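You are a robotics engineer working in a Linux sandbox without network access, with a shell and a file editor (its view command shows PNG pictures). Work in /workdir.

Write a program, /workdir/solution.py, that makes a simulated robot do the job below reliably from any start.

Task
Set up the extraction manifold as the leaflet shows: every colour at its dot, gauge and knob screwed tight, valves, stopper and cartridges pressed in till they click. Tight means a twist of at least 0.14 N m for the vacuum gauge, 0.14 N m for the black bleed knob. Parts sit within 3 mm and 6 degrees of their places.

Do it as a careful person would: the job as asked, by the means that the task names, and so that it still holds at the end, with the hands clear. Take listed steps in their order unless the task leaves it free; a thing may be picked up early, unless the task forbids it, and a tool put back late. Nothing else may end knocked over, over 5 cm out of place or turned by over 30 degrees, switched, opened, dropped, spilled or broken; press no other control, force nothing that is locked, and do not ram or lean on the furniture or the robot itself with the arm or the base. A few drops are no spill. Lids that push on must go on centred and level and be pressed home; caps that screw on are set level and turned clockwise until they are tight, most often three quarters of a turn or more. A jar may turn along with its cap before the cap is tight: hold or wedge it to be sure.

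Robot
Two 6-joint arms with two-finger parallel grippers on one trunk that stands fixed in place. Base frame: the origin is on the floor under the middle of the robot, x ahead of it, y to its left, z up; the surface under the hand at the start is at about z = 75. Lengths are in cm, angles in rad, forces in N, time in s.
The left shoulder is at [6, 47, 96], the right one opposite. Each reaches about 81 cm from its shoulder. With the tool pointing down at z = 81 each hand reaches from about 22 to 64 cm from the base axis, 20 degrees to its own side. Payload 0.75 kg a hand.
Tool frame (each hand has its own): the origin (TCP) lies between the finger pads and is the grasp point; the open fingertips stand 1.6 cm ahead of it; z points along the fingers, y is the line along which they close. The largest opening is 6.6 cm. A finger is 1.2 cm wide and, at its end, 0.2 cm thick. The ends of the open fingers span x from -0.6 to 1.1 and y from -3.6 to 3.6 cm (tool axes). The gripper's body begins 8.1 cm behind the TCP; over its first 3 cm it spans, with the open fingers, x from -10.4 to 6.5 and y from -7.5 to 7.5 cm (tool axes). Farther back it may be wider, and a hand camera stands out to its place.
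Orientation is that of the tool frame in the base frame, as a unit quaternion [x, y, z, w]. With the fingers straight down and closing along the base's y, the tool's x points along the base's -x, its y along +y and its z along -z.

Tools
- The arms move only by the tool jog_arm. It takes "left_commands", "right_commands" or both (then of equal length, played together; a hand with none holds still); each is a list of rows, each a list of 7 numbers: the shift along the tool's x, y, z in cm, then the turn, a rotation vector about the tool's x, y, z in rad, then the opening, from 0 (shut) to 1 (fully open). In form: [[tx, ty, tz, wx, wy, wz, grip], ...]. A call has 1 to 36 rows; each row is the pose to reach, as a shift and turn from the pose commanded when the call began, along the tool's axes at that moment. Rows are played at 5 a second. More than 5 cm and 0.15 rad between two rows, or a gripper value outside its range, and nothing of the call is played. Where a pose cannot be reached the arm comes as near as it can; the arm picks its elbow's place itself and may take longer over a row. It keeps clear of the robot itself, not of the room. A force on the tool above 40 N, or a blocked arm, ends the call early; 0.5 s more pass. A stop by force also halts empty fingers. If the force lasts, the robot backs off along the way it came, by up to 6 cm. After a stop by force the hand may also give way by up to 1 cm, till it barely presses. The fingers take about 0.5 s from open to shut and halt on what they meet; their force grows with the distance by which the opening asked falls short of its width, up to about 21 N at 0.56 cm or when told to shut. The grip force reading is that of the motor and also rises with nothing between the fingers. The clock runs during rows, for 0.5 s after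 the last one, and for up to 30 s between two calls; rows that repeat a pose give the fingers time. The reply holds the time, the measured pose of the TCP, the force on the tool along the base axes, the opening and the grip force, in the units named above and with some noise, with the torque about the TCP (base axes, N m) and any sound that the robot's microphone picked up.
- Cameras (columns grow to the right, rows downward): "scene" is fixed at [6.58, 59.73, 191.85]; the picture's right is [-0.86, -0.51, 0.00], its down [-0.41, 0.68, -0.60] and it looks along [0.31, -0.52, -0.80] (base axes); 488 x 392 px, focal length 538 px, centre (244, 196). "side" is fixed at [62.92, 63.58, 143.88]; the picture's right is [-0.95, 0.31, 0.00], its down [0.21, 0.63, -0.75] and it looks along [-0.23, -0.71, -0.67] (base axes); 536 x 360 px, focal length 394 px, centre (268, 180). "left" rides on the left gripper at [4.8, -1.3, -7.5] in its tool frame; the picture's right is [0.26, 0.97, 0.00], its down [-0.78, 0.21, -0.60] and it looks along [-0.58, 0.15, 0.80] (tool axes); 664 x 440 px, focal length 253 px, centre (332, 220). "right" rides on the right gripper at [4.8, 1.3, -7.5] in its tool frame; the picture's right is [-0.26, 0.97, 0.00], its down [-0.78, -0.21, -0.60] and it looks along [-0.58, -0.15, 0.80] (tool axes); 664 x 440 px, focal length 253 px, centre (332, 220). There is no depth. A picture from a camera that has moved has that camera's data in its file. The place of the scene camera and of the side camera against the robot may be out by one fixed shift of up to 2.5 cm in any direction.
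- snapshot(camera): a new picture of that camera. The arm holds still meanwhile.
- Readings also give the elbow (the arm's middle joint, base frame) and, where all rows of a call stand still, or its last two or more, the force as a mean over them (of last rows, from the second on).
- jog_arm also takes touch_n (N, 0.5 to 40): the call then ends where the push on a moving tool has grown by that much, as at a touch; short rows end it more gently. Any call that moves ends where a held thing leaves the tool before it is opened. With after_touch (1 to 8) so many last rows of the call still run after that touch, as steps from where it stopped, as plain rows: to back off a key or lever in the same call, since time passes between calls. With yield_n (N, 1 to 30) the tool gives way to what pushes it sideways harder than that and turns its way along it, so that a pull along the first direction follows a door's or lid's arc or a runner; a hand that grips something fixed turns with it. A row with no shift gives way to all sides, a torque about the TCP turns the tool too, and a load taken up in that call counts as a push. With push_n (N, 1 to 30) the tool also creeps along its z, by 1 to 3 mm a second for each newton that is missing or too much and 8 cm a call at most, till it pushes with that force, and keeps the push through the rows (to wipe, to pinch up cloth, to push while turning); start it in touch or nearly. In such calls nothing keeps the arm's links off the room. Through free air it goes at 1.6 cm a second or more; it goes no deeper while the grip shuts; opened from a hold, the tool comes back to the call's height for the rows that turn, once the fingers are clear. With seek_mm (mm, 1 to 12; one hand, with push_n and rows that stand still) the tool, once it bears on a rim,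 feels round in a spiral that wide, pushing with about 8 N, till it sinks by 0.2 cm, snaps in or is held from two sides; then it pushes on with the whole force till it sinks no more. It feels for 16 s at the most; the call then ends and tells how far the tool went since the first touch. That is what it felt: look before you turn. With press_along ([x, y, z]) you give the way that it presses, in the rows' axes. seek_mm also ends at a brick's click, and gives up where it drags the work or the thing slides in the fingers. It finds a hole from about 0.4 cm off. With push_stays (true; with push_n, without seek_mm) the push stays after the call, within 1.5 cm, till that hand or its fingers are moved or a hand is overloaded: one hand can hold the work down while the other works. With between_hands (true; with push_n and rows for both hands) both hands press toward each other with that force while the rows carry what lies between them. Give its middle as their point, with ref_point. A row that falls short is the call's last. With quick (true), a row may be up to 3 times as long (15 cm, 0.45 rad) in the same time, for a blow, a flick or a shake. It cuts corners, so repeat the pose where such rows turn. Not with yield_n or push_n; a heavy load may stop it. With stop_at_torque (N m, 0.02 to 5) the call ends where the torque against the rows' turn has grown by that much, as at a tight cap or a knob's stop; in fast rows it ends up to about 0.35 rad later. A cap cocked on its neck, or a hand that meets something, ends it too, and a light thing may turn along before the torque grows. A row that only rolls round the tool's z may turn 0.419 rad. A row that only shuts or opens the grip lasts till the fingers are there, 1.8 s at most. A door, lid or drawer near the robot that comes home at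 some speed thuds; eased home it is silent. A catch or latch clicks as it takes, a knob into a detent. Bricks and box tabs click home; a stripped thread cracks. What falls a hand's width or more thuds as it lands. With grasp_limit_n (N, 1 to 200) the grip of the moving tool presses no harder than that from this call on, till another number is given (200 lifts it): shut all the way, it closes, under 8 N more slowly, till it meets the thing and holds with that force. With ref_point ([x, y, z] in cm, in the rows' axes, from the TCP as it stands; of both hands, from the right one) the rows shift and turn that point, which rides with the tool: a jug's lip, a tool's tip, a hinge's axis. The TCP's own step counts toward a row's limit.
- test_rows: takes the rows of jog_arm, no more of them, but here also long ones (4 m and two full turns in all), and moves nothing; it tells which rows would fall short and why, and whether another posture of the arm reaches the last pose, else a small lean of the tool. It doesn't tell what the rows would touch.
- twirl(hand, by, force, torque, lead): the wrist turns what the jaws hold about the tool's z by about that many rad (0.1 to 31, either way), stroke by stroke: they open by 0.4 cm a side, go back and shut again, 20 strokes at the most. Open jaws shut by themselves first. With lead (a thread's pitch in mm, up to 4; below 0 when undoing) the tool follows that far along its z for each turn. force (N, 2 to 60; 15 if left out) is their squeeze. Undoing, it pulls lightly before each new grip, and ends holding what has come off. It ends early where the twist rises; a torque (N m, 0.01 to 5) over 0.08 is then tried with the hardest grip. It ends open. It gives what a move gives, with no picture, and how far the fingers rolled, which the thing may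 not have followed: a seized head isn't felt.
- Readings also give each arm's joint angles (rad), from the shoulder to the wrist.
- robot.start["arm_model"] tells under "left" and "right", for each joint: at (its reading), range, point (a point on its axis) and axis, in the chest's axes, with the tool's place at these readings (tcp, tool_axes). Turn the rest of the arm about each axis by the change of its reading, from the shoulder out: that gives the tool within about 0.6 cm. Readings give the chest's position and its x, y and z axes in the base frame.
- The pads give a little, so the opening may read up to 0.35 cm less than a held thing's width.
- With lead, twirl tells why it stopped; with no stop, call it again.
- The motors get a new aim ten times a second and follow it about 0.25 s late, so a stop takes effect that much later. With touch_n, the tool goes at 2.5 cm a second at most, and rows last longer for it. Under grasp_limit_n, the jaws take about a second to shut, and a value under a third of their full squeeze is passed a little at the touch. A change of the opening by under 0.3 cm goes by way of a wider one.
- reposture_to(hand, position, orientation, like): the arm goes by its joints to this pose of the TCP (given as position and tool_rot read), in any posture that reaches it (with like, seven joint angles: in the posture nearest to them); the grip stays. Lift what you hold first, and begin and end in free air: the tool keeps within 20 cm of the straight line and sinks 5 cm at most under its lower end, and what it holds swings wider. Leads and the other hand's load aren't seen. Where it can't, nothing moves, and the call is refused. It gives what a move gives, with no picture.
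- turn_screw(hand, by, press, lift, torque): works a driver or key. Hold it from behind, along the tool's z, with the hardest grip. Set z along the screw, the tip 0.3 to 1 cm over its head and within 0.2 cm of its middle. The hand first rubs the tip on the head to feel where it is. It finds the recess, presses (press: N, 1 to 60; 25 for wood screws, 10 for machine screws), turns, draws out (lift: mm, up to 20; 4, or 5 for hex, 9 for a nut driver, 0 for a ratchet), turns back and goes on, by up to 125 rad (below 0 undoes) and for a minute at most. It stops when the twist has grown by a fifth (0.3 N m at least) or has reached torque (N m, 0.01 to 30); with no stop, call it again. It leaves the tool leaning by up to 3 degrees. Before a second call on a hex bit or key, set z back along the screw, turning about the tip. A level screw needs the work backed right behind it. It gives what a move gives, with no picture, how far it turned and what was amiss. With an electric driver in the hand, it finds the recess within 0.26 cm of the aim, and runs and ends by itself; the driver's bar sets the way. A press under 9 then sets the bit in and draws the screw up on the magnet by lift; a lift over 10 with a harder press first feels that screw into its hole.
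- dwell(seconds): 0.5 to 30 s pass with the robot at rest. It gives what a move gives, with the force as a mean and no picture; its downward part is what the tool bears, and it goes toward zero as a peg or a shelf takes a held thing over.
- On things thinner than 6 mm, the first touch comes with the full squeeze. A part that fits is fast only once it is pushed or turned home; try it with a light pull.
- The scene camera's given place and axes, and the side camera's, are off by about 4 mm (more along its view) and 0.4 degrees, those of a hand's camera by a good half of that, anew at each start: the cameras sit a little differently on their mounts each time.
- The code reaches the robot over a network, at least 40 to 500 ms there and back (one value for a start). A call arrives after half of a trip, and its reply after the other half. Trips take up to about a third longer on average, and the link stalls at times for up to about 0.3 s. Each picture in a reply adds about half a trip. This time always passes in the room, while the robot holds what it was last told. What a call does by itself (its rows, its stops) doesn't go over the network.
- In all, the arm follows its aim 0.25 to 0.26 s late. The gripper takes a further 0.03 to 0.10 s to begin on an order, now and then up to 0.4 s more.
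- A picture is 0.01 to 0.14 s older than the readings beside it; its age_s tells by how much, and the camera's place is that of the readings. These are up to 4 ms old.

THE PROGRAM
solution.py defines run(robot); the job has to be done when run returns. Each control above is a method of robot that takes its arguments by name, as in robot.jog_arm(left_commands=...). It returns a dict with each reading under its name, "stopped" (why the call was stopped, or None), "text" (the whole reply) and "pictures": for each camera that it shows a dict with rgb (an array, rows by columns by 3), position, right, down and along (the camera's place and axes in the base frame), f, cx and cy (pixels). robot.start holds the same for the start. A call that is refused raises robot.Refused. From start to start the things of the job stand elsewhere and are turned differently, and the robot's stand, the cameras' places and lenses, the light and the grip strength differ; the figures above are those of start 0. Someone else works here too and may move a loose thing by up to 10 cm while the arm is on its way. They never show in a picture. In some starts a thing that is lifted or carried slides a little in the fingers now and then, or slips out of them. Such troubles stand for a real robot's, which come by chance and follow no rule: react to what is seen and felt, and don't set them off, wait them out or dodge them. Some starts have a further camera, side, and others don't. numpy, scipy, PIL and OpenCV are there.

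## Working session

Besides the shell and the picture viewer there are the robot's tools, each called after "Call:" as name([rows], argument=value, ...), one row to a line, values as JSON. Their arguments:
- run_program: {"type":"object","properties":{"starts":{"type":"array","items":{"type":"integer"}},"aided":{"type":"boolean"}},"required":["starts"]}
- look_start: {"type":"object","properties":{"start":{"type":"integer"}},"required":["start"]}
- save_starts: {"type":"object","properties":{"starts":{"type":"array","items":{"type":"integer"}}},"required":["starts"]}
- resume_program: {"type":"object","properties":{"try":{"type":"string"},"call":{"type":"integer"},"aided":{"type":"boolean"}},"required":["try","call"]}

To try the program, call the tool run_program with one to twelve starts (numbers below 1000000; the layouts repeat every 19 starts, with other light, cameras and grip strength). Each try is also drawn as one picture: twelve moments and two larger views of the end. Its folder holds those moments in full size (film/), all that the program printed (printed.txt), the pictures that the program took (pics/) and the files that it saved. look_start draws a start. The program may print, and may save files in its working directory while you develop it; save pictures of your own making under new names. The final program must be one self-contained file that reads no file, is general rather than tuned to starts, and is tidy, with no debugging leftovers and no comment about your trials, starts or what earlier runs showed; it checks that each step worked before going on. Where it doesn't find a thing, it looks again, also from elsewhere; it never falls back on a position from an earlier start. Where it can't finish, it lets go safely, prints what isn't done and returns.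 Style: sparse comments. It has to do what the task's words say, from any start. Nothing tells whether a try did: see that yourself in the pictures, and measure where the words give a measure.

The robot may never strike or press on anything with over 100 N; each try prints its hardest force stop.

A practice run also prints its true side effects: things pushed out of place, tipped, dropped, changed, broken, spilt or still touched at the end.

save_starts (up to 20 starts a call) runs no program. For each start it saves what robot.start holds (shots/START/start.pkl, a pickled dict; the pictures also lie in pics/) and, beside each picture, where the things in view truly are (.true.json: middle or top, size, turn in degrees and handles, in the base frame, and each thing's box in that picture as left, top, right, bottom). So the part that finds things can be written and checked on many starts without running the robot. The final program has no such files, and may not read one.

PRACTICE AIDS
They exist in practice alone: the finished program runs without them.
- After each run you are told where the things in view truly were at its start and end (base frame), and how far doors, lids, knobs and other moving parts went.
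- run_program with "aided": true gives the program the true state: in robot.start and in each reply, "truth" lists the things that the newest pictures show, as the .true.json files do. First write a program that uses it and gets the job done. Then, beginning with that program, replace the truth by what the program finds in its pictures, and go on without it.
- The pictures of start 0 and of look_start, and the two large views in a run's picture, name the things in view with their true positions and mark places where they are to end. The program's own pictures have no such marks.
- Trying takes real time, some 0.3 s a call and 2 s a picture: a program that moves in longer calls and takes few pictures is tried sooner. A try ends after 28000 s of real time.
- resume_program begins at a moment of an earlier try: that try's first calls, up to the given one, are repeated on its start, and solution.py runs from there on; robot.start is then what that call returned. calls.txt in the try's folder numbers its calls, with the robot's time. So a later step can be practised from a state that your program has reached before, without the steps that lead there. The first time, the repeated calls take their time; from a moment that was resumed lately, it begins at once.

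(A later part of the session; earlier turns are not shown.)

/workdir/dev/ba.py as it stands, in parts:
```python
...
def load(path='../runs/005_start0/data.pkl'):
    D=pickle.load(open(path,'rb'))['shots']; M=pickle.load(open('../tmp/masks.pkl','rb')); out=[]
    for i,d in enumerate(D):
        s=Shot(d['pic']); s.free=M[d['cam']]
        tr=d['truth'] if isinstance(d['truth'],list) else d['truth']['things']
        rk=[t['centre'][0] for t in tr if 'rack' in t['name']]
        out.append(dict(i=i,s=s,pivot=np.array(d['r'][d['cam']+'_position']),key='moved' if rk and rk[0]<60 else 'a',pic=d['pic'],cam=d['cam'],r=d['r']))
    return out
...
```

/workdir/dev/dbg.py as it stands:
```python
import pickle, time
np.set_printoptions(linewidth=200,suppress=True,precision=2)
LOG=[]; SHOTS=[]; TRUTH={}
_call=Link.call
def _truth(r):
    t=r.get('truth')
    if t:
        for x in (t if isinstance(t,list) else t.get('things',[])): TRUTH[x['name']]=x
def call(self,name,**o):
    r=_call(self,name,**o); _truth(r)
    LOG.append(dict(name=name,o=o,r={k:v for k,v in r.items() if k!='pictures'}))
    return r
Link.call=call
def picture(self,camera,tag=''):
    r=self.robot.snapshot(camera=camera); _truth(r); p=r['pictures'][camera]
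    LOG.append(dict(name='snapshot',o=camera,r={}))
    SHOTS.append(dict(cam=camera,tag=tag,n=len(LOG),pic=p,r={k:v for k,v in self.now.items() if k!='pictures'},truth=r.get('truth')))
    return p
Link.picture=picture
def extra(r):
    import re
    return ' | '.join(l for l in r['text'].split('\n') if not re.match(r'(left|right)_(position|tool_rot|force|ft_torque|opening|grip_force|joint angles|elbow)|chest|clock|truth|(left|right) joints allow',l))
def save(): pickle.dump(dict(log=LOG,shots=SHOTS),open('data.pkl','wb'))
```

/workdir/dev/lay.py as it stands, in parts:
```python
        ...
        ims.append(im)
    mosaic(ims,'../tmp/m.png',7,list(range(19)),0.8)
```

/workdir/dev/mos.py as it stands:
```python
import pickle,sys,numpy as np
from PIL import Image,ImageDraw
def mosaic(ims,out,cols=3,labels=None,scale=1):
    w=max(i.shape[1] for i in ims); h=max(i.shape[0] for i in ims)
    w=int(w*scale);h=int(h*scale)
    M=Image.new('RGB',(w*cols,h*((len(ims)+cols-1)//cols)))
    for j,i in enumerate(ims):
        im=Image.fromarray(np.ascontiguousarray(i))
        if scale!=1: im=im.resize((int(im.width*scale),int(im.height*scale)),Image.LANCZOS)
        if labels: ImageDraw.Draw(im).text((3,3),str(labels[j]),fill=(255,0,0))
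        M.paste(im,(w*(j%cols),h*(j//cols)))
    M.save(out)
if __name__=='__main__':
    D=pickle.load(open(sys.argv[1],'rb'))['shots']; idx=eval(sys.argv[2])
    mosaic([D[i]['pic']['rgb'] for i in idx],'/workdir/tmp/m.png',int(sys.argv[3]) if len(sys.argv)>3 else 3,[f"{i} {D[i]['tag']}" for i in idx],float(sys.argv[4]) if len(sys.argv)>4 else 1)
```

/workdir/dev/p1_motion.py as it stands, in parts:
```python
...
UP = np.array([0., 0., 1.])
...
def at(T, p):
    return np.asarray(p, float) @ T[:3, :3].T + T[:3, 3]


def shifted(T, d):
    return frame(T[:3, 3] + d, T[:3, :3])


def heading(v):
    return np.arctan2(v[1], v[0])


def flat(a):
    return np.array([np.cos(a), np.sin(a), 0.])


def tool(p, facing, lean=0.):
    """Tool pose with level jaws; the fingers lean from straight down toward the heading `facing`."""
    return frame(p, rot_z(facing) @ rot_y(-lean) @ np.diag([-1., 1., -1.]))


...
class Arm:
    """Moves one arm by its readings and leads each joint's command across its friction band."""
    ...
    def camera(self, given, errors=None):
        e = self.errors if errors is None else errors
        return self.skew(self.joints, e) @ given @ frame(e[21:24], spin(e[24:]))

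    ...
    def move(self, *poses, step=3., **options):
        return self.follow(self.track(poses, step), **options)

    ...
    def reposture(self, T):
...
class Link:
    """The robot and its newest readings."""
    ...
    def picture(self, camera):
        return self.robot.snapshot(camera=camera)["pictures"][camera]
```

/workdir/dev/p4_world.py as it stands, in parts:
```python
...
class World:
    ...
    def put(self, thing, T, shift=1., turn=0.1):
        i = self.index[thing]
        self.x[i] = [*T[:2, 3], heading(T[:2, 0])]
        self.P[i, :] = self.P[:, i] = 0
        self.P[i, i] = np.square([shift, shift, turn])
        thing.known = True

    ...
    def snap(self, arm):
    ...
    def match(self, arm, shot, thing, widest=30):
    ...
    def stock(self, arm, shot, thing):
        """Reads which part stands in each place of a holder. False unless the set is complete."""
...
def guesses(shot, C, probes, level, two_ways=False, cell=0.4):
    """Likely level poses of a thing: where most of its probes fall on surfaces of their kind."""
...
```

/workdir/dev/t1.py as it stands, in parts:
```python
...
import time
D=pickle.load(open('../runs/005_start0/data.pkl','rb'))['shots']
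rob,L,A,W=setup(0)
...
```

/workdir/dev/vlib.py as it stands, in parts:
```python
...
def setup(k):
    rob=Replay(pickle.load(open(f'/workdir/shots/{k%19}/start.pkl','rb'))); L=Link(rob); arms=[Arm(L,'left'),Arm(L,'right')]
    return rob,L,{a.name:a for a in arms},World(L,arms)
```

```bash
cd /workdir/dev; cat > t2.py <<'EOF'
from vlib import *
import time
D=pickle.load(open('../runs/005_start0/data.pkl','rb'))['shots']
ims=[]
for i in [0,22,5,26]:
    rob,L,A,W=setup(0)
    d=D[i]; L.now=d['r']; rob.pic=d['pic']; a=A[d['cam']]; t=time.time()
    s=W.snap(a); o=[]
    ims.append(d['pic']['rgb']//2+(d['pic']['rgb']//2)*s.free[...,None])
    for th in W.things:
        for T in guesses(s,a.camera(s.T),th.probes,75,th is W.chamber):
            W.put(th,T,.5,.04); ok=th.loose or W.stock(a,s,th); f=W.match(a,s,th,10); th.known=False
            print(i,th.name,T[:2,3],round(np.degrees(heading(T[:2,0]))),ok,round(f.share,2),round(f.count),[p.name[:3] for p in th.parts])
mosaic(ims,'../tmp/m.png',2)
EOF
python3 t2.py
```

```text
0 lid [64.8 12. ] -96 True 0.86 170 []
0 valve holder [60.8 18.8] 84 False 0.29 20 []
0 valve holder [60.8 18.8] -96 False 0.29 20 []
0 valve holder [61.2 31.2] 6 False 0.11 6 []
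0 valve holder [61.2 31.2] -174 False 0.11 6 []
0 cartridge holder [58.  27.6] 162 False 0.19 11 []
0 cartridge holder [58.  27.6] -18 False 0.19 11 []
0 cartridge holder [57.6 30.4] 12 False 0.24 14 []
0 cartridge holder [57.6 30.4] -168 False 0.24 14 []
0 tube holder [57.6 27.2] 162 False 0.25 16 []
0 tube holder [57.6 27.2] -18 False 0.25 16 []
0 tube holder [57.6 30. ] 12 False 0.27 15 []
0 tube holder [57.6 30. ] -168 False 0.27 15 []
0 stand [55.2 30. ] 18 True 0.16 11 ['kno', 'gau']
0 stand [55.2 30.4] 0 True 0.3 24 ['kno', 'gau']
0 stand [52.8 30. ] 18 True 0.13 14 ['kno', 'gau']
0 stand [46.4 21.2] 174 True 0.39 47 ['kno', 'gau']
0 chamber [34.  -2.4] -138 True 0.48 25 []
0 chamber [36.4 -3.6] -126 True 0.5 26 []
0 chamber [35.6 -3.2] 51 True 0.42 30 []
0 chamber [32.4 -1.2] 36 True 0.16 11 []
0 chamber [33.41 -2.94] 42 True 0.28 19 []
22 valve holder [ 58. -34.] 177 False 0.93 52 []
22 valve holder [ 58. -34.] -3 False 0.93 52 []
22 valve holder [ 62. -34.] 177 False 0.66 47 []
22 valve holder [ 62. -34.] -3 False 0.66 47 []
22 cartridge holder [ 57.2 -40.8] 3 False 0.97 274 ['pur', 'gre', 'yel', 'blu', 'red']
22 cartridge holder [ 57.2 -40.8] -177 False 0.98 278 ['red', 'blu', 'yel', 'gre', 'pur']
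22 cartridge holder [ 60.8 -40.8] 9 False 0.25 58 ['gre', 'yel', 'blu', 'red', 'pur']
22 cartridge holder [ 60.8 -40.8] -171 False 0.24 64 ['gre', 'red', 'blu', 'yel', 'pur']
22 tube holder [ 60.  -41.2] 171 False 0.46 78 ['gre', 'red', 'blu', 'yel', 'pur']
22 tube holder [ 60.  -41.2] -9 False 0.47 78 ['gre', 'yel', 'blu', 'red', 'pur']
22 tube holder [ 63.2 -41.6] 174 False 0.36 60 ['gre', 'yel', 'red', 'blu', 'pur']
22 tube holder [ 63.2 -41.6] -6 False 0.41 65 ['gre', 'yel', 'red', 'blu', 'pur']
22 stand [ 56.8 -41.2] 0 True 0.49 56 ['kno', 'gau']
22 stand [ 57.2 -40.8] -177 True 0.42 61 ['kno', 'gau']
22 stand [ 63.6 -40.8] -3 True 0.64 55 ['kno', 'gau']
22 stand [ 59.2 -41.2] 3 True 0.51 52 ['kno', 'gau']
5 valve holder [60.  28.8] 177 False 0.33 64 ['gre', 'red', 'sto', 'pur', 'blu', 'yel']
5 valve holder [60.  28.8] -3 False 0.33 63 ['sto', 'blu', 'pur', 'yel', 'red', 'gre']
5 valve holder [63.2 28.4] 177 False 0.22 44 ['yel', 'gre', 'red', 'blu', 'sto', 'pur']
5 valve holder [63.2 28.4] -3 False 0.22 45 ['sto', 'yel', 'blu', 'red', 'gre', 'pur']
5 cartridge holder [61.2 28.8] 177 False 0.27 83 ['gre', 'yel', 'red', 'pur', 'blu']
5 cartridge holder [61.2 28.8] -3 False 0.27 82 ['blu', 'pur', 'red', 'yel', 'gre']
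5 cartridge holder [57.6 29.2] 0 False 0.35 93 ['yel', 'blu', 'pur', 'red', 'gre']
5 cartridge holder [57.6 29.2] 180 False 0.34 92 ['red', 'gre', 'pur', 'blu', 'yel']
5 tube holder [60.4 28.4] 174 False 0.44 68 ['yel', 'gre', 'red', 'pur', 'blu']
5 tube holder [60.4 28.4] -6 False 0.41 66 ['yel', 'pur', 'red', 'gre', 'blu']
5 tube holder [56.4 28.8] 3 False 0.57 69 ['yel', 'blu', 'pur', 'red', 'gre']
5 tube holder [56.4 28.8] -177 False 0.55 68 ['gre', 'red', 'pur', 'blu', 'yel']
5 stand [62.4 29.2] -177 True 0.42 45 ['kno', 'gau']
5 stand [58.4 28. ] -24 True 0.14 16 ['kno', 'gau']
5 stand [67.2 28.4] 0 True 0.56 44 ['kno', 'gau']
5 stand [62.8 29.2] 0 True 0.58 47 ['kno', 'gau']
26 rack [ 51.6 -40.4] 174 True 0.15 17 []
26 rack [ 51.6 -41.6] -168 True 0.14 15 []
26 rack [ 51.6 -39.6] 156 True 0.11 15 []
26 valve holder [ 57.6 -33.6] 174 False 0.81 58 []
26 valve holder [ 57.6 -33.6] -6 False 0.81 58 []
26 valve holder [ 61.6 -34. ] 174 False 0.77 178 ['gre', 'blu', 'yel', 'pur', 'sto', 'red']
26 valve holder [ 61.6 -34. ] -6 False 0.78 180 ['red', 'sto', 'pur', 'yel', 'blu', 'gre']
26 cartridge holder [ 61.2 -33.6] 171 False 0.2 66 ['red', 'blu', 'yel', 'gre', 'pur']
26 cartridge holder [ 61.2 -33.6] -9 False 0.19 64 ['red', 'gre', 'yel', 'blu', 'pur']
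26 cartridge holder [ 57.6 -33.6] 0 False 0.23 67 ['red', 'gre', 'pur', 'yel', 'blu']
26 cartridge holder [ 57.6 -33.6] 180 False 0.24 70 ['blu', 'yel', 'pur', 'gre', 'red']
26 tube holder [ 60.  -33.6] -6 False 0.25 43 ['red', 'gre', 'yel', 'blu', 'pur']
26 tube holder [ 60.  -33.6] 174 False 0.42 71 ['red', 'blu', 'yel', 'gre', 'pur']
26 tube holder [ 56.4 -32.8] -177 False 0.76 57 []
26 tube holder [ 56.4 -32.8] 3 False 0.76 57 []
26 stand [ 60.  -33.6] -3 True 0.28 41 ['kno', 'gau']
26 stand [ 62.8 -33.6] 174 True 0.22 37 ['kno', 'gau']
26 stand [ 56.  -33.2] 0 True 0.26 39 ['kno', 'gau']
26 stand [ 55.6 -42. ] 0 True 0.35 44 ['kno', 'gau']
```

View /workdir/tmp/m.png

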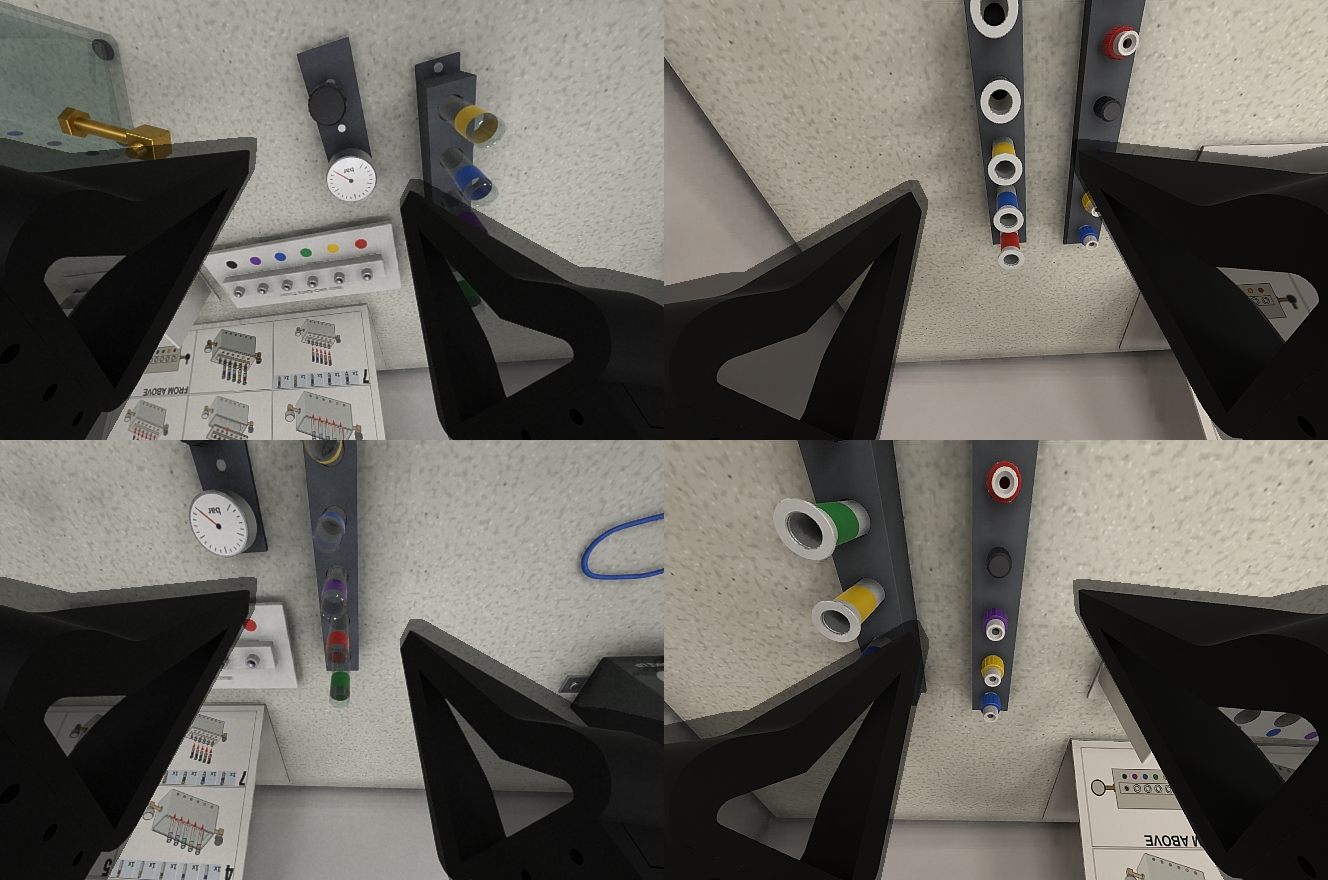

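```bash
cd /workdir/dev; cat > e5.py <<'EOF'
def view(target,facing,tilt,dist):
    d=np.sin(tilt)*flat(facing)-np.cos(tilt)*UP
    T=tool([0,0,0],facing,tilt-0.33)
    return shifted(T,np.array(target)-dist*d-at(T,[4.8,0,-7.5]))
def run(robot):
  try:
    L=Link(robot)
    left,right=Arm(L,'left'),Arm(L,'right')
    park={left:tool([30,42,104],-0.2),right:tool([30,-42,104],0.2)}
    for a in (left,right): a.reposture(park[a])
    L.picture('scene')
    for a,s,views in ((left,1,[((54,20),-1.4),((60,8),-0.5),((38,-8),-1.0),((54,20),0.9)]),(right,-1,[((57,-41),1.4),((60,-20),0.5),((38,-10),1.0),((57,-41),-0.9)])):
        for t,f in views:
            a.move(view([*t,77],f,0.55,36),step=4.5); L.picture(a.name)
        a.move(park[a],step=4.5)
  finally: save()
EOF
cat p1_motion.py dbg.py e5.py > ../solution.py
```

```text
(no output)
```

Call:
run_program(starts=[20,21,22,23,24,25,26,27,29,32])

```text
start 20: the program ran to its end; ended at 35 s after 21 calls; force stops 0; side effects: none; picture: runs/008_start20/film.png
truly, at the start (base frame, cm): glass vacuum chamber middle [40.4, -10.5, 80.5], turned 118.0 degrees; white tube rack middle [63.6, -17.9, 79.3], turned -75.0 degrees; manifold lid middle [64.2, 8.8, 76.7], turned -92.0 degrees; red banded collection tube middle [60.8, 28.5, 79.8], turned -90.0 degrees; yellow banded collection tube middle [49.4, 28.5, 79.8], turned -90.0 degrees; green banded collection tube middle [64.6, 28.5, 79.8], turned -90.0 degrees; blue banded collection tube middle [53.2, 28.5, 79.8], turned -90.0 degrees; purple banded collection tube middle [57.0, 28.5, 79.8], turned -90.0 degrees; red flow valve middle [51.8, -33.0, 77.4], turned -90.0 degrees; red banded sorbent cartridge middle [65.1, -40.5, 78.8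], turned -90.0 degrees; yellow flow valve middle [63.2, -33.0, 77.4], turned -90.0 degrees; yellow banded sorbent cartridge middle [57.5, -40.5, 78.8], turned -90.0 degrees; green flow valve middle [48.0, -33.0, 77.4], turned -90.0 degrees; green banded sorbent cartridge middle [53.7, -40.5, 78.8], turned -90.0 degrees; blue flow valve middle [67.0, -33.0, 77.4], turned -90.0 degrees; blue banded sorbent cartridge middle [61.3, -40.5, 78.8], turned -90.0 degrees
truly, at the end (base frame, cm): glass vacuum chamber middle [40.4, -10.5, 80.5], turned 118.0 degrees; white tube rack middle [63.6, -17.9, 79.3], turned -75.0 degrees; manifold lid middle [64.2, 8.8, 76.7], turned -92.0 degrees; red banded collection tube middle [60.8, 28.5, 79.8], turned -90.0 degrees; yellow banded collection tube middle [49.4, 28.5, 79.8], turned -90.0 degrees; green banded collection tube middle [64.6, 28.5, 79.8], turned -90.0 degrees; blue banded collection tube middle [53.2, 28.5, 79.8], turned -90.0 degrees; purple banded collection tube middle [57.0, 28.5, 79.8], turned -90.0 degrees; red flow valve middle [51.8, -33.0, 77.4], turned -90.0 degrees; red banded sorbent cartridge middle [65.1, -40.5, 78.8], turned -90.0 degrees; yellow flow valve middle [63.2, -33.0, 77.4], turned -90.0 degrees; yellow banded sorbent cartridge middle [57.5, -40.5, 78.8], turned -90.0 degrees; green flow valve middle [48.0, -33.0, 77.4], turned -90.0 degrees; green banded sorbent cartridge middle [53.7, -40.5, 78.8], turned -90.0 degrees; blue flow valve middle [67.0, -33.0, 77.4], turned -90.0 degrees; blue banded sorbent cartridge middle [61.3, -40.5, 78.8], turned -90.0 degrees

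start 21: the program ran to its end; ended at 32 s after 21 calls; force stops 0; side effects: none; picture: runs/008_start21/film.png
truly, at the start (base frame, cm): glass vacuum chamber middle [41.7, -18.2, 80.5], turned -111.0 degrees; white tube rack middle [66.6, -23.7, 79.3], turned -91.0 degrees; manifold lid middle [63.0, 1.2, 76.7], turned -95.0 degrees; red banded collection tube middle [60.8, 18.5, 79.8], turned -90.0 degrees; yellow banded collection tube middle [49.4, 18.5, 79.8], turned -90.0 degrees; green banded collection tube middle [64.6, 18.5, 79.8], turned -90.0 degrees; blue banded collection tube middle [53.2, 18.5, 79.8], turned -90.0 degrees; purple banded collection tube middle [57.0, 18.5, 79.8], turned -90.0 degrees; red flow valve middle [51.8, -43.0, 77.4], turned -90.0 degrees; red banded sorbent cartridge middle [65.1, -50.5, 78.8], turned -90.0 degrees; yellow flow valve middle [63.2, -43.0, 77.4], turned -90.0 degrees; yellow banded sorbent cartridge middle [57.5, -50.5, 78.8], turned -90.0 degrees; green flow valve middle [48.0, -43.0, 77.4], turned -90.0 degrees; green banded sorbent cartridge middle [53.7, -50.5, 78.8], turned -90.0 degrees; blue flow valve middle [67.0, -43.0, 77.4], turned -90.0 degrees; blue banded sorbent cartridge middle [61.3, -50.5, 78.8], turned -90.0 degrees
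truly, at the end (base frame, cm): glass vacuum chamber middle [41.7, -18.2, 80.5], turned -111.0 degrees; white tube rack middle [66.6, -23.7, 79.3], turned -91.0 degrees; manifold lid middle [63.0, 1.2, 76.7], turned -95.0 degrees; red banded collection tube middle [60.8, 18.5, 79.8], turned -90.0 degrees; yellow banded collection tube middle [49.4, 18.5, 79.8], turned -90.0 degrees; green banded collection tube middle [64.6, 18.5, 79.8], turned -90.0 degrees; blue banded collection tube middle [53.2, 18.5, 79.8], turned -90.0 degrees; purple banded collection tube middle [57.0, 18.5, 79.8], turned -90.0 degrees; red flow valve middle [51.8, -43.0, 77.4], turned -90.0 degrees; red banded sorbent cartridge middle [65.1, -50.5, 78.8], turned -90.0 degrees; yellow flow valve middle [63.2, -43.0, 77.4], turned -90.0 degrees; yellow banded sorbent cartridge middle [57.5, -50.5, 78.8], turned -90.0 degrees; green flow valve middle [48.0, -43.0, 77.4], turned -90.0 degrees; green banded sorbent cartridge middle [53.7, -50.5, 78.8], turned -90.0 degrees; blue flow valve middle [67.0, -43.0, 77.4], turned -90.0 degrees; blue banded sorbent cartridge middle [61.3, -50.5, 78.8], turned -90.0 degrees

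start 22: the program ran to its end; ended at 30 s after 21 calls; force stops 0; side effects: none; picture: runs/008_start22/film.png
truly, at the start (base frame, cm): glass vacuum chamber middle [33.2, -2.9, 80.5], turned -50.0 degrees; white tube rack middle [60.3, -18.1, 79.3], turned -95.0 degrees; manifold lid middle [64.4, 9.4, 76.7], turned -90.0 degrees; red banded collection tube middle [60.8, 28.5, 79.8], turned -90.0 degrees; yellow banded collection tube middle [49.4, 28.5, 79.8], turned -90.0 degrees; green banded collection tube middle [64.6, 28.5, 79.8], turned -90.0 degrees; blue banded collection tube middle [53.2, 28.5, 79.8], turned -90.0 degrees; purple banded collection tube middle [57.0, 28.5, 79.8], turned -90.0 degrees; red flow valve middle [51.8, -33.0, 77.4], turned -90.0 degrees; red banded sorbent cartridge middle [65.1, -40.5, 78.8], turned -90.0 degrees; yellow flow valve middle [63.2, -33.0, 77.4], turned -90.0 degrees; yellow banded sorbent cartridge middle [57.5, -40.5, 78.8], turned -90.0 degrees; green flow valve middle [48.0, -33.0, 77.4], turned -90.0 degrees; green banded sorbent cartridge middle [53.7, -40.5, 78.8], turned -90.0 degrees; blue flow valve middle [67.0, -33.0, 77.4], turned -90.0 degrees; blue banded sorbent cartridge middle [61.3, -40.5, 78.8], turned -90.0 degrees
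truly, at the end (base frame, cm): glass vacuum chamber middle [33.2, -2.9, 80.5], turned -50.0 degrees; white tube rack middle [60.3, -18.1, 79.3], turned -95.0 degrees; manifold lid middle [64.4, 9.4, 76.7], turned -90.0 degrees; red banded collection tube middle [60.8, 28.5, 79.8], turned -90.0 degrees; yellow banded collection tube middle [49.4, 28.5, 79.8], turned -90.0 degrees; green banded collection tube middle [64.6, 28.5, 79.8], turned -90.0 degrees; blue banded collection tube middle [53.2, 28.5, 79.8], turned -90.0 degrees; purple banded collection tube middle [57.0, 28.5, 79.8], turned -90.0 degrees; red flow valve middle [51.8, -33.0, 77.4], turned -90.0 degrees; red banded sorbent cartridge middle [65.1, -40.5, 78.8], turned -90.0 degrees; yellow flow valve middle [63.2, -33.0, 77.4], turned -90.0 degrees; yellow banded sorbent cartridge middle [57.5, -40.5, 78.8], turned -90.0 degrees; green flow valve middle [48.0, -33.0, 77.4], turned -90.0 degrees; green banded sorbent cartridge middle [53.7, -40.5, 78.8], turned -90.0 degrees; blue flow valve middle [67.0, -33.0, 77.4], turned -90.0 degrees; blue banded sorbent cartridge middle [61.3, -40.5, 78.8], turned -90.0 degrees

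start 23: the program ran to its end; ended at 30 s after 21 calls; force stops 0; side effects: none; picture: runs/008_start23/film.png
truly, at the start (base frame, cm): glass vacuum chamber middle [45.9, -11.0, 80.5], turned 107.0 degrees; white tube rack middle [66.4, -15.2, 79.3], turned -89.0 degrees; manifold lid middle [64.4, 9.1, 76.7], turned -94.0 degrees; red banded collection tube middle [60.8, 28.5, 79.8], turned -90.0 degrees; yellow banded collection tube middle [49.4, 28.5, 79.8], turned -90.0 degrees; green banded collection tube middle [64.6, 28.5, 79.8], turned -90.0 degrees; blue banded collection tube middle [53.2, 28.5, 79.8], turned -90.0 degrees; purple banded collection tube middle [57.0, 28.5, 79.8], turned -90.0 degrees; red flow valve middle [51.8, -33.0, 77.4], turned -90.0 degrees; red banded sorbent cartridge middle [65.1, -40.5, 78.8], turned -90.0 degrees; yellow flow valve middle [63.2, -33.0, 77.4], turned -90.0 degrees; yellow banded sorbent cartridge middle [57.5, -40.5, 78.8], turned -90.0 degrees; green flow valve middle [48.0, -33.0, 77.4], turned -90.0 degrees; green banded sorbent cartridge middle [53.7, -40.5, 78.8], turned -90.0 degrees; blue flow valve middle [67.0, -33.0, 77.4], turned -90.0 degrees; blue banded sorbent cartridge middle [61.3, -40.5, 78.8], turned -90.0 degrees
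truly, at the end (base frame, cm): glass vacuum chamber middle [45.9, -11.0, 80.5], turned 107.0 degrees; white tube rack middle [66.4, -15.2, 79.3], turned -89.0 degrees; manifold lid middle [64.4, 9.1, 76.7], turned -94.0 degrees; red banded collection tube middle [60.8, 28.5, 79.8], turned -90.0 degrees; yellow banded collection tube middle [49.4, 28.5, 79.8], turned -90.0 degrees; green banded collection tube middle [64.6, 28.5, 79.8], turned -90.0 degrees; blue banded collection tube middle [53.2, 28.5, 79.8], turned -90.0 degrees; purple banded collection tube middle [57.0, 28.5, 79.8], turned -90.0 degrees; red flow valve middle [51.8, -33.0, 77.4], turned -90.0 degrees; red banded sorbent cartridge middle [65.1, -40.5, 78.8], turned -90.0 degrees; yellow flow valve middle [63.2, -33.0, 77.4], turned -90.0 degrees; yellow banded sorbent cartridge middle [57.5, -40.5, 78.8], turned -90.0 degrees; green flow valve middle [48.0, -33.0, 77.4], turned -90.0 degrees; green banded sorbent cartridge middle [53.7, -40.5, 78.8], turned -90.0 degrees; blue flow valve middle [67.0, -33.0, 77.4], turned -90.0 degrees; blue banded sorbent cartridge middle [61.3, -40.5, 78.8], turned -90.0 degrees

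start 24: the program ran to its end; ended at 32 s after 21 calls; force stops 0; side effects: none; picture: runs/008_start24/film.png
truly, at the start (base frame, cm): glass vacuum chamber middle [42.0, -15.3, 80.5], turned 62.0 degrees; white tube rack middle [63.4, -28.7, 79.3], turned -83.0 degrees; manifold lid middle [63.5, -0.7, 76.7], turned -90.0 degrees; red banded collection tube middle [60.8, 18.5, 79.8], turned -90.0 degrees; yellow banded collection tube middle [49.4, 18.5, 79.8], turned -90.0 degrees; green banded collection tube middle [64.6, 18.5, 79.8], turned -90.0 degrees; blue banded collection tube middle [53.2, 18.5, 79.8], turned -90.0 degrees; purple banded collection tube middle [57.0, 18.5, 79.8], turned -90.0 degrees; red flow valve middle [51.8, -43.0, 77.4], turned -90.0 degrees; red banded sorbent cartridge middle [65.1, -50.5, 78.8], turned -90.0 degrees; yellow flow valve middle [63.2, -43.0, 77.4], turned -90.0 degrees; yellow banded sorbent cartridge middle [57.5, -50.5, 78.8], turned -90.0 degrees; green flow valve middle [48.0, -43.0, 77.4], turned -90.0 degrees; green banded sorbent cartridge middle [53.7, -50.5, 78.8], turned -90.0 degrees; blue flow valve middle [67.0, -43.0, 77.4], turned -90.0 degrees; blue banded sorbent cartridge middle [61.3, -50.5, 78.8], turned -90.0 degrees
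truly, at the end (base frame, cm): glass vacuum chamber middle [42.0, -15.3, 80.5], turned 62.0 degrees; white tube rack middle [63.4, -28.7, 79.3], turned -83.0 degrees; manifold lid middle [63.5, -0.7, 76.7], turned -90.0 degrees; red banded collection tube middle [60.8, 18.5, 79.8], turned -90.0 degrees; yellow banded collection tube middle [49.4, 18.5, 79.8], turned -90.0 degrees; green banded collection tube middle [64.6, 18.5, 79.8], turned -90.0 degrees; blue banded collection tube middle [53.2, 18.5, 79.8], turned -90.0 degrees; purple banded collection tube middle [57.0, 18.5, 79.8], turned -90.0 degrees; red flow valve middle [51.8, -43.0, 77.4], turned -90.0 degrees; red banded sorbent cartridge middle [65.1, -50.5, 78.8], turned -90.0 degrees; yellow flow valve middle [63.2, -43.0, 77.4], turned -90.0 degrees; yellow banded sorbent cartridge middle [57.5, -50.5, 78.8], turned -90.0 degrees; green flow valve middle [48.0, -43.0, 77.4], turned -90.0 degrees; green banded sorbent cartridge middle [53.7, -50.5, 78.8], turned -90.0 degrees; blue flow valve middle [67.0, -43.0, 77.4], turned -90.0 degrees; blue banded sorbent cartridge middle [61.3, -50.5, 78.8], turned -90.0 degrees

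start 25: the program ran to its end; ended at 33 s after 21 calls; force stops 0; side effects: none; picture: runs/008_start25/film.png
truly, at the start (base frame, cm): glass vacuum chamber middle [35.1, -14.7, 80.5], turned 8.0 degrees; white tube rack middle [60.6, -15.5, 79.3], turned -103.0 degrees; manifold lid middle [47.3, 4.6, 76.7], turned 176.0 degrees; red banded collection tube middle [60.8, 28.5, 79.8], turned -90.0 degrees; yellow banded collection tube middle [49.4, 28.5, 79.8], turned -90.0 degrees; green banded collection tube middle [64.6, 28.5, 79.8], turned -90.0 degrees; blue banded collection tube middle [53.2, 28.5, 79.8], turned -90.0 degrees; purple banded collection tube middle [57.0, 28.5, 79.8], turned -90.0 degrees; red flow valve middle [51.8, -33.0, 77.4], turned -90.0 degrees; red banded sorbent cartridge middle [65.1, -40.5, 78.8], turned -90.0 degrees; yellow flow valve middle [63.2, -33.0, 77.4], turned -90.0 degrees; yellow banded sorbent cartridge middle [57.5, -40.5, 78.8], turned -90.0 degrees; green flow valve middle [48.0, -33.0, 77.4], turned -90.0 degrees; green banded sorbent cartridge middle [53.7, -40.5, 78.8], turned -90.0 degrees; blue flow valve middle [67.0, -33.0, 77.4], turned -90.0 degrees; blue banded sorbent cartridge middle [61.3, -40.5, 78.8], turned -90.0 degrees
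truly, at the end (base frame, cm): glass vacuum chamber middle [35.1, -14.7, 80.5], turned 8.0 degrees; white tube rack middle [60.6, -15.5, 79.3], turned -103.0 degrees; manifold lid middle [47.3, 4.6, 76.7], turned 176.0 degrees; red banded collection tube middle [60.8, 28.5, 79.8], turned -90.0 degrees; yellow banded collection tube middle [49.4, 28.5, 79.8], turned -90.0 degrees; green banded collection tube middle [64.6, 28.5, 79.8], turned -90.0 degrees; blue banded collection tube middle [53.2, 28.5, 79.8], turned -90.0 degrees; purple banded collection tube middle [57.0, 28.5, 79.8], turned -90.0 degrees; red flow valve middle [51.8, -33.0, 77.4], turned -90.0 degrees; red banded sorbent cartridge middle [65.1, -40.5, 78.8], turned -90.0 degrees; yellow flow valve middle [63.2, -33.0, 77.4], turned -90.0 degrees; yellow banded sorbent cartridge middle [57.5, -40.5, 78.8], turned -90.0 degrees; green flow valve middle [48.0, -33.0, 77.4], turned -90.0 degrees; green banded sorbent cartridge middle [53.7, -40.5, 78.8], turned -90.0 degrees; blue flow valve middle [67.0, -33.0, 77.4], turned -90.0 degrees; blue banded sorbent cartridge middle [61.3, -40.5, 78.8], turned -90.0 degrees

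start 26: the program ran to its end; ended at 36 s after 21 calls; force stops 0; side effects: none; picture: runs/008_start26/film.png
truly, at the start (base frame, cm): glass vacuum chamber middle [42.3, -11.9, 80.5], turned -97.0 degrees; white tube rack middle [60.3, -27.7, 79.3], turned 54.0 degrees; manifold lid middle [64.2, 2.0, 76.7], turned -91.0 degrees; red banded collection tube middle [60.8, 18.5, 79.8], turned -90.0 degrees; yellow banded collection tube middle [49.4, 18.5, 79.8], turned -90.0 degrees; green banded collection tube middle [64.6, 18.5, 79.8], turned -90.0 degrees; blue banded collection tube middle [53.2, 18.5, 79.8], turned -90.0 degrees; purple banded collection tube middle [57.0, 18.5, 79.8], turned -90.0 degrees; red flow valve middle [51.8, -43.0, 77.4], turned -90.0 degrees; red banded sorbent cartridge middle [65.1, -50.5, 78.8], turned -90.0 degrees; yellow flow valve middle [63.2, -43.0, 77.4], turned -90.0 degrees; yellow banded sorbent cartridge middle [57.5, -50.5, 78.8], turned -90.0 degrees; green flow valve middle [48.0, -43.0, 77.4], turned -90.0 degrees; green banded sorbent cartridge middle [53.7, -50.5, 78.8], turned -90.0 degrees; blue flow valve middle [67.0, -43.0, 77.4], turned -90.0 degrees; blue banded sorbent cartridge middle [61.3, -50.5, 78.8], turned -90.0 degrees
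truly, at the end (base frame, cm): glass vacuum chamber middle [42.3, -11.9, 80.5], turned -97.0 degrees; white tube rack middle [60.3, -27.7, 79.3], turned 54.0 degrees; manifold lid middle [64.2, 2.0, 76.7], turned -91.0 degrees; red banded collection tube middle [60.8, 18.5, 79.8], turned -90.0 degrees; yellow banded collection tube middle [49.4, 18.5, 79.8], turned -90.0 degrees; green banded collection tube middle [64.6, 18.5, 79.8], turned -90.0 degrees; blue banded collection tube middle [53.2, 18.5, 79.8], turned -90.0 degrees; purple banded collection tube middle [57.0, 18.5, 79.8], turned -90.0 degrees; red flow valve middle [51.8, -43.0, 77.4], turned -90.0 degrees; red banded sorbent cartridge middle [65.1, -50.5, 78.8], turned -90.0 degrees; yellow flow valve middle [63.2, -43.0, 77.4], turned -90.0 degrees; yellow banded sorbent cartridge middle [57.5, -50.5, 78.8], turned -90.0 degrees; green flow valve middle [48.0, -43.0, 77.4], turned -90.0 degrees; green banded sorbent cartridge middle [53.7, -50.5, 78.8], turned -90.0 degrees; blue flow valve middle [67.0, -43.0, 77.4], turned -90.0 degrees; blue banded sorbent cartridge middle [61.3, -50.5, 78.8], turned -90.0 degrees

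start 27: the program ran to its end; ended at 38 s after 21 calls; force stops 0; side effects: none; picture: runs/008_start27/film.png
truly, at the start (base frame, cm): glass vacuum chamber middle [39.3, -13.7, 80.5], turned 57.0 degrees; white tube rack middle [63.5, -15.4, 79.3], turned -94.0 degrees; manifold lid middle [63.1, 12.0, 76.7], turned -88.0 degrees; red banded collection tube middle [60.8, 28.5, 79.8], turned -90.0 degrees; yellow banded collection tube middle [49.4, 28.5, 79.8], turned -90.0 degrees; green banded collection tube middle [64.6, 28.5, 79.8], turned -90.0 degrees; blue banded collection tube middle [53.2, 28.5, 79.8], turned -90.0 degrees; purple banded collection tube middle [57.0, 28.5, 79.8], turned -90.0 degrees; red flow valve middle [51.8, -33.0, 77.4], turned -90.0 degrees; red banded sorbent cartridge middle [65.1, -40.5, 78.8], turned -90.0 degrees; yellow flow valve middle [63.2, -33.0, 77.4], turned -90.0 degrees; yellow banded sorbent cartridge middle [57.5, -40.5, 78.8], turned -90.0 degrees; green flow valve middle [48.0, -33.0, 77.4], turned -90.0 degrees; green banded sorbent cartridge middle [53.7, -40.5, 78.8], turned -90.0 degrees; blue flow valve middle [67.0, -33.0, 77.4], turned -90.0 degrees; blue banded sorbent cartridge middle [61.3, -40.5, 78.8], turned -90.0 degrees
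truly, at the end (base frame, cm): glass vacuum chamber middle [39.3, -13.7, 80.5], turned 57.0 degrees; white tube rack middle [63.5, -15.4, 79.3], turned -94.0 degrees; manifold lid middle [63.1, 12.0, 76.7], turned -88.0 degrees; red banded collection tube middle [60.8, 28.5, 79.8], turned -90.0 degrees; yellow banded collection tube middle [49.4, 28.5, 79.8], turned -90.0 degrees; green banded collection tube middle [64.6, 28.5, 79.8], turned -90.0 degrees; blue banded collection tube middle [53.2, 28.5, 79.8], turned -90.0 degrees; purple banded collection tube middle [57.0, 28.5, 79.8], turned -90.0 degrees; red flow valve middle [51.8, -33.0, 77.4], turned -90.0 degrees; red banded sorbent cartridge middle [65.1, -40.5, 78.8], turned -90.0 degrees; yellow flow valve middle [63.2, -33.0, 77.4], turned -90.0 degrees; yellow banded sorbent cartridge middle [57.5, -40.5, 78.8], turned -90.0 degrees; green flow valve middle [48.0, -33.0, 77.4], turned -90.0 degrees; green banded sorbent cartridge middle [53.7, -40.5, 78.8], turned -90.0 degrees; blue flow valve middle [67.0, -33.0, 77.4], turned -90.0 degrees; blue banded sorbent cartridge middle [61.3, -40.5, 78.8], turned -90.0 degrees

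start 29: the program ran to its end; ended at 37 s after 21 calls; force stops 0; side effects: none; picture: runs/008_start29/film.png
truly, at the start (base frame, cm): glass vacuum chamber middle [38.2, -8.6, 80.5], turned 29.0 degrees; white tube rack middle [42.7, -31.2, 79.3], turned -168.0 degrees; manifold lid middle [64.3, 2.7, 76.7], turned -86.0 degrees; red banded collection tube middle [60.8, 18.5, 79.8], turned -90.0 degrees; yellow banded collection tube middle [49.4, 18.5, 79.8], turned -90.0 degrees; green banded collection tube middle [64.6, 18.5, 79.8], turned -90.0 degrees; blue banded collection tube middle [53.2, 18.5, 79.8], turned -90.0 degrees; purple banded collection tube middle [57.0, 18.5, 79.8], turned -90.0 degrees; red flow valve middle [51.8, -43.0, 77.4], turned -90.0 degrees; red banded sorbent cartridge middle [65.1, -50.5, 78.8], turned -90.0 degrees; yellow flow valve middle [63.2, -43.0, 77.4], turned -90.0 degrees; yellow banded sorbent cartridge middle [57.5, -50.5, 78.8], turned -90.0 degrees; green flow valve middle [48.0, -43.0, 77.4], turned -90.0 degrees; green banded sorbent cartridge middle [53.7, -50.5, 78.8], turned -90.0 degrees; blue flow valve middle [67.0, -43.0, 77.4], turned -90.0 degrees; blue banded sorbent cartridge middle [61.3, -50.5, 78.8], turned -90.0 degrees
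truly, at the end (base frame, cm): glass vacuum chamber middle [38.2, -8.6, 80.5], turned 29.0 degrees; white tube rack middle [42.7, -31.2, 79.3], turned -168.0 degrees; manifold lid middle [64.3, 2.7, 76.7], turned -86.0 degrees; red banded collection tube middle [60.8, 18.5, 79.8], turned -90.0 degrees; yellow banded collection tube middle [49.4, 18.5, 79.8], turned -90.0 degrees; green banded collection tube middle [64.6, 18.5, 79.8], turned -90.0 degrees; blue banded collection tube middle [53.2, 18.5, 79.8], turned -90.0 degrees; purple banded collection tube middle [57.0, 18.5, 79.8], turned -90.0 degrees; red flow valve middle [51.8, -43.0, 77.4], turned -90.0 degrees; red banded sorbent cartridge middle [65.1, -50.5, 78.8], turned -90.0 degrees; yellow flow valve middle [63.2, -43.0, 77.4], turned -90.0 degrees; yellow banded sorbent cartridge middle [57.5, -50.5, 78.8], turned -90.0 degrees; green flow valve middle [48.0, -43.0, 77.4], turned -90.0 degrees; green banded sorbent cartridge middle [53.7, -50.5, 78.8], turned -90.0 degrees; blue flow valve middle [67.0, -43.0, 77.4], turned -90.0 degrees; blue banded sorbent cartridge middle [61.3, -50.5, 78.8], turned -90.0 degrees

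start 32: the program ran to its end; ended at 32 s after 21 calls; force stops 0; side effects: none; picture: runs/008_start32/film.png
truly, at the start (base frame, cm): glass vacuum chamber middle [31.7, -22.2, 80.5], turned -89.0 degrees; white tube rack middle [54.9, -14.0, 79.3], turned -92.0 degrees; manifold lid middle [64.3, 12.4, 76.7], turned -96.0 degrees; red banded collection tube middle [60.8, 28.5, 79.8], turned -90.0 degrees; yellow banded collection tube middle [49.4, 28.5, 79.8], turned -90.0 degrees; green banded collection tube middle [64.6, 28.5, 79.8], turned -90.0 degrees; blue banded collection tube middle [53.2, 28.5, 79.8], turned -90.0 degrees; purple banded collection tube middle [57.0, 28.5, 79.8], turned -90.0 degrees; red flow valve middle [51.8, -33.0, 77.4], turned -90.0 degrees; red banded sorbent cartridge middle [65.1, -40.5, 78.8], turned -90.0 degrees; yellow flow valve middle [63.2, -33.0, 77.4], turned -90.0 degrees; yellow banded sorbent cartridge middle [57.5, -40.5, 78.8], turned -90.0 degrees; green flow valve middle [48.0, -33.0, 77.4], turned -90.0 degrees; green banded sorbent cartridge middle [53.7, -40.5, 78.8], turned -90.0 degrees; blue flow valve middle [67.0, -33.0, 77.4], turned -90.0 degrees; blue banded sorbent cartridge middle [61.3, -40.5, 78.8], turned -90.0 degrees
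truly, at the end (base frame, cm): glass vacuum chamber middle [31.7, -22.2, 80.5], turned -89.0 degrees; white tube rack middle [54.9, -14.0, 79.3], turned -92.0 degrees; manifold lid middle [64.3, 12.4, 76.7], turned -96.0 degrees; red banded collection tube middle [60.8, 28.5, 79.8], turned -90.0 degrees; yellow banded collection tube middle [49.4, 28.5, 79.8], turned -90.0 degrees; green banded collection tube middle [64.6, 28.5, 79.8], turned -90.0 degrees; blue banded collection tube middle [53.2, 28.5, 79.8], turned -90.0 degrees; purple banded collection tube middle [57.0, 28.5, 79.8], turned -90.0 degrees; red flow valve middle [51.8, -33.0, 77.4], turned -90.0 degrees; red banded sorbent cartridge middle [65.1, -40.5, 78.8], turned -90.0 degrees; yellow flow valve middle [63.2, -33.0, 77.4], turned -90.0 degrees; yellow banded sorbent cartridge middle [57.5, -40.5, 78.8], turned -90.0 degrees; green flow valve middle [48.0, -33.0, 77.4], turned -90.0 degrees; green banded sorbent cartridge middle [53.7, -40.5, 78.8], turned -90.0 degrees; blue flow valve middle [67.0, -33.0, 77.4], turned -90.0 degrees; blue banded sorbent cartridge middle [61.3, -40.5, 78.8], turned -90.0 degrees
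```

```bash
cd /workdir/dev; python3 mos.py ../runs/008_start29/data.pkl "range(9)" 3 0.9
```

```text
(no output)
```

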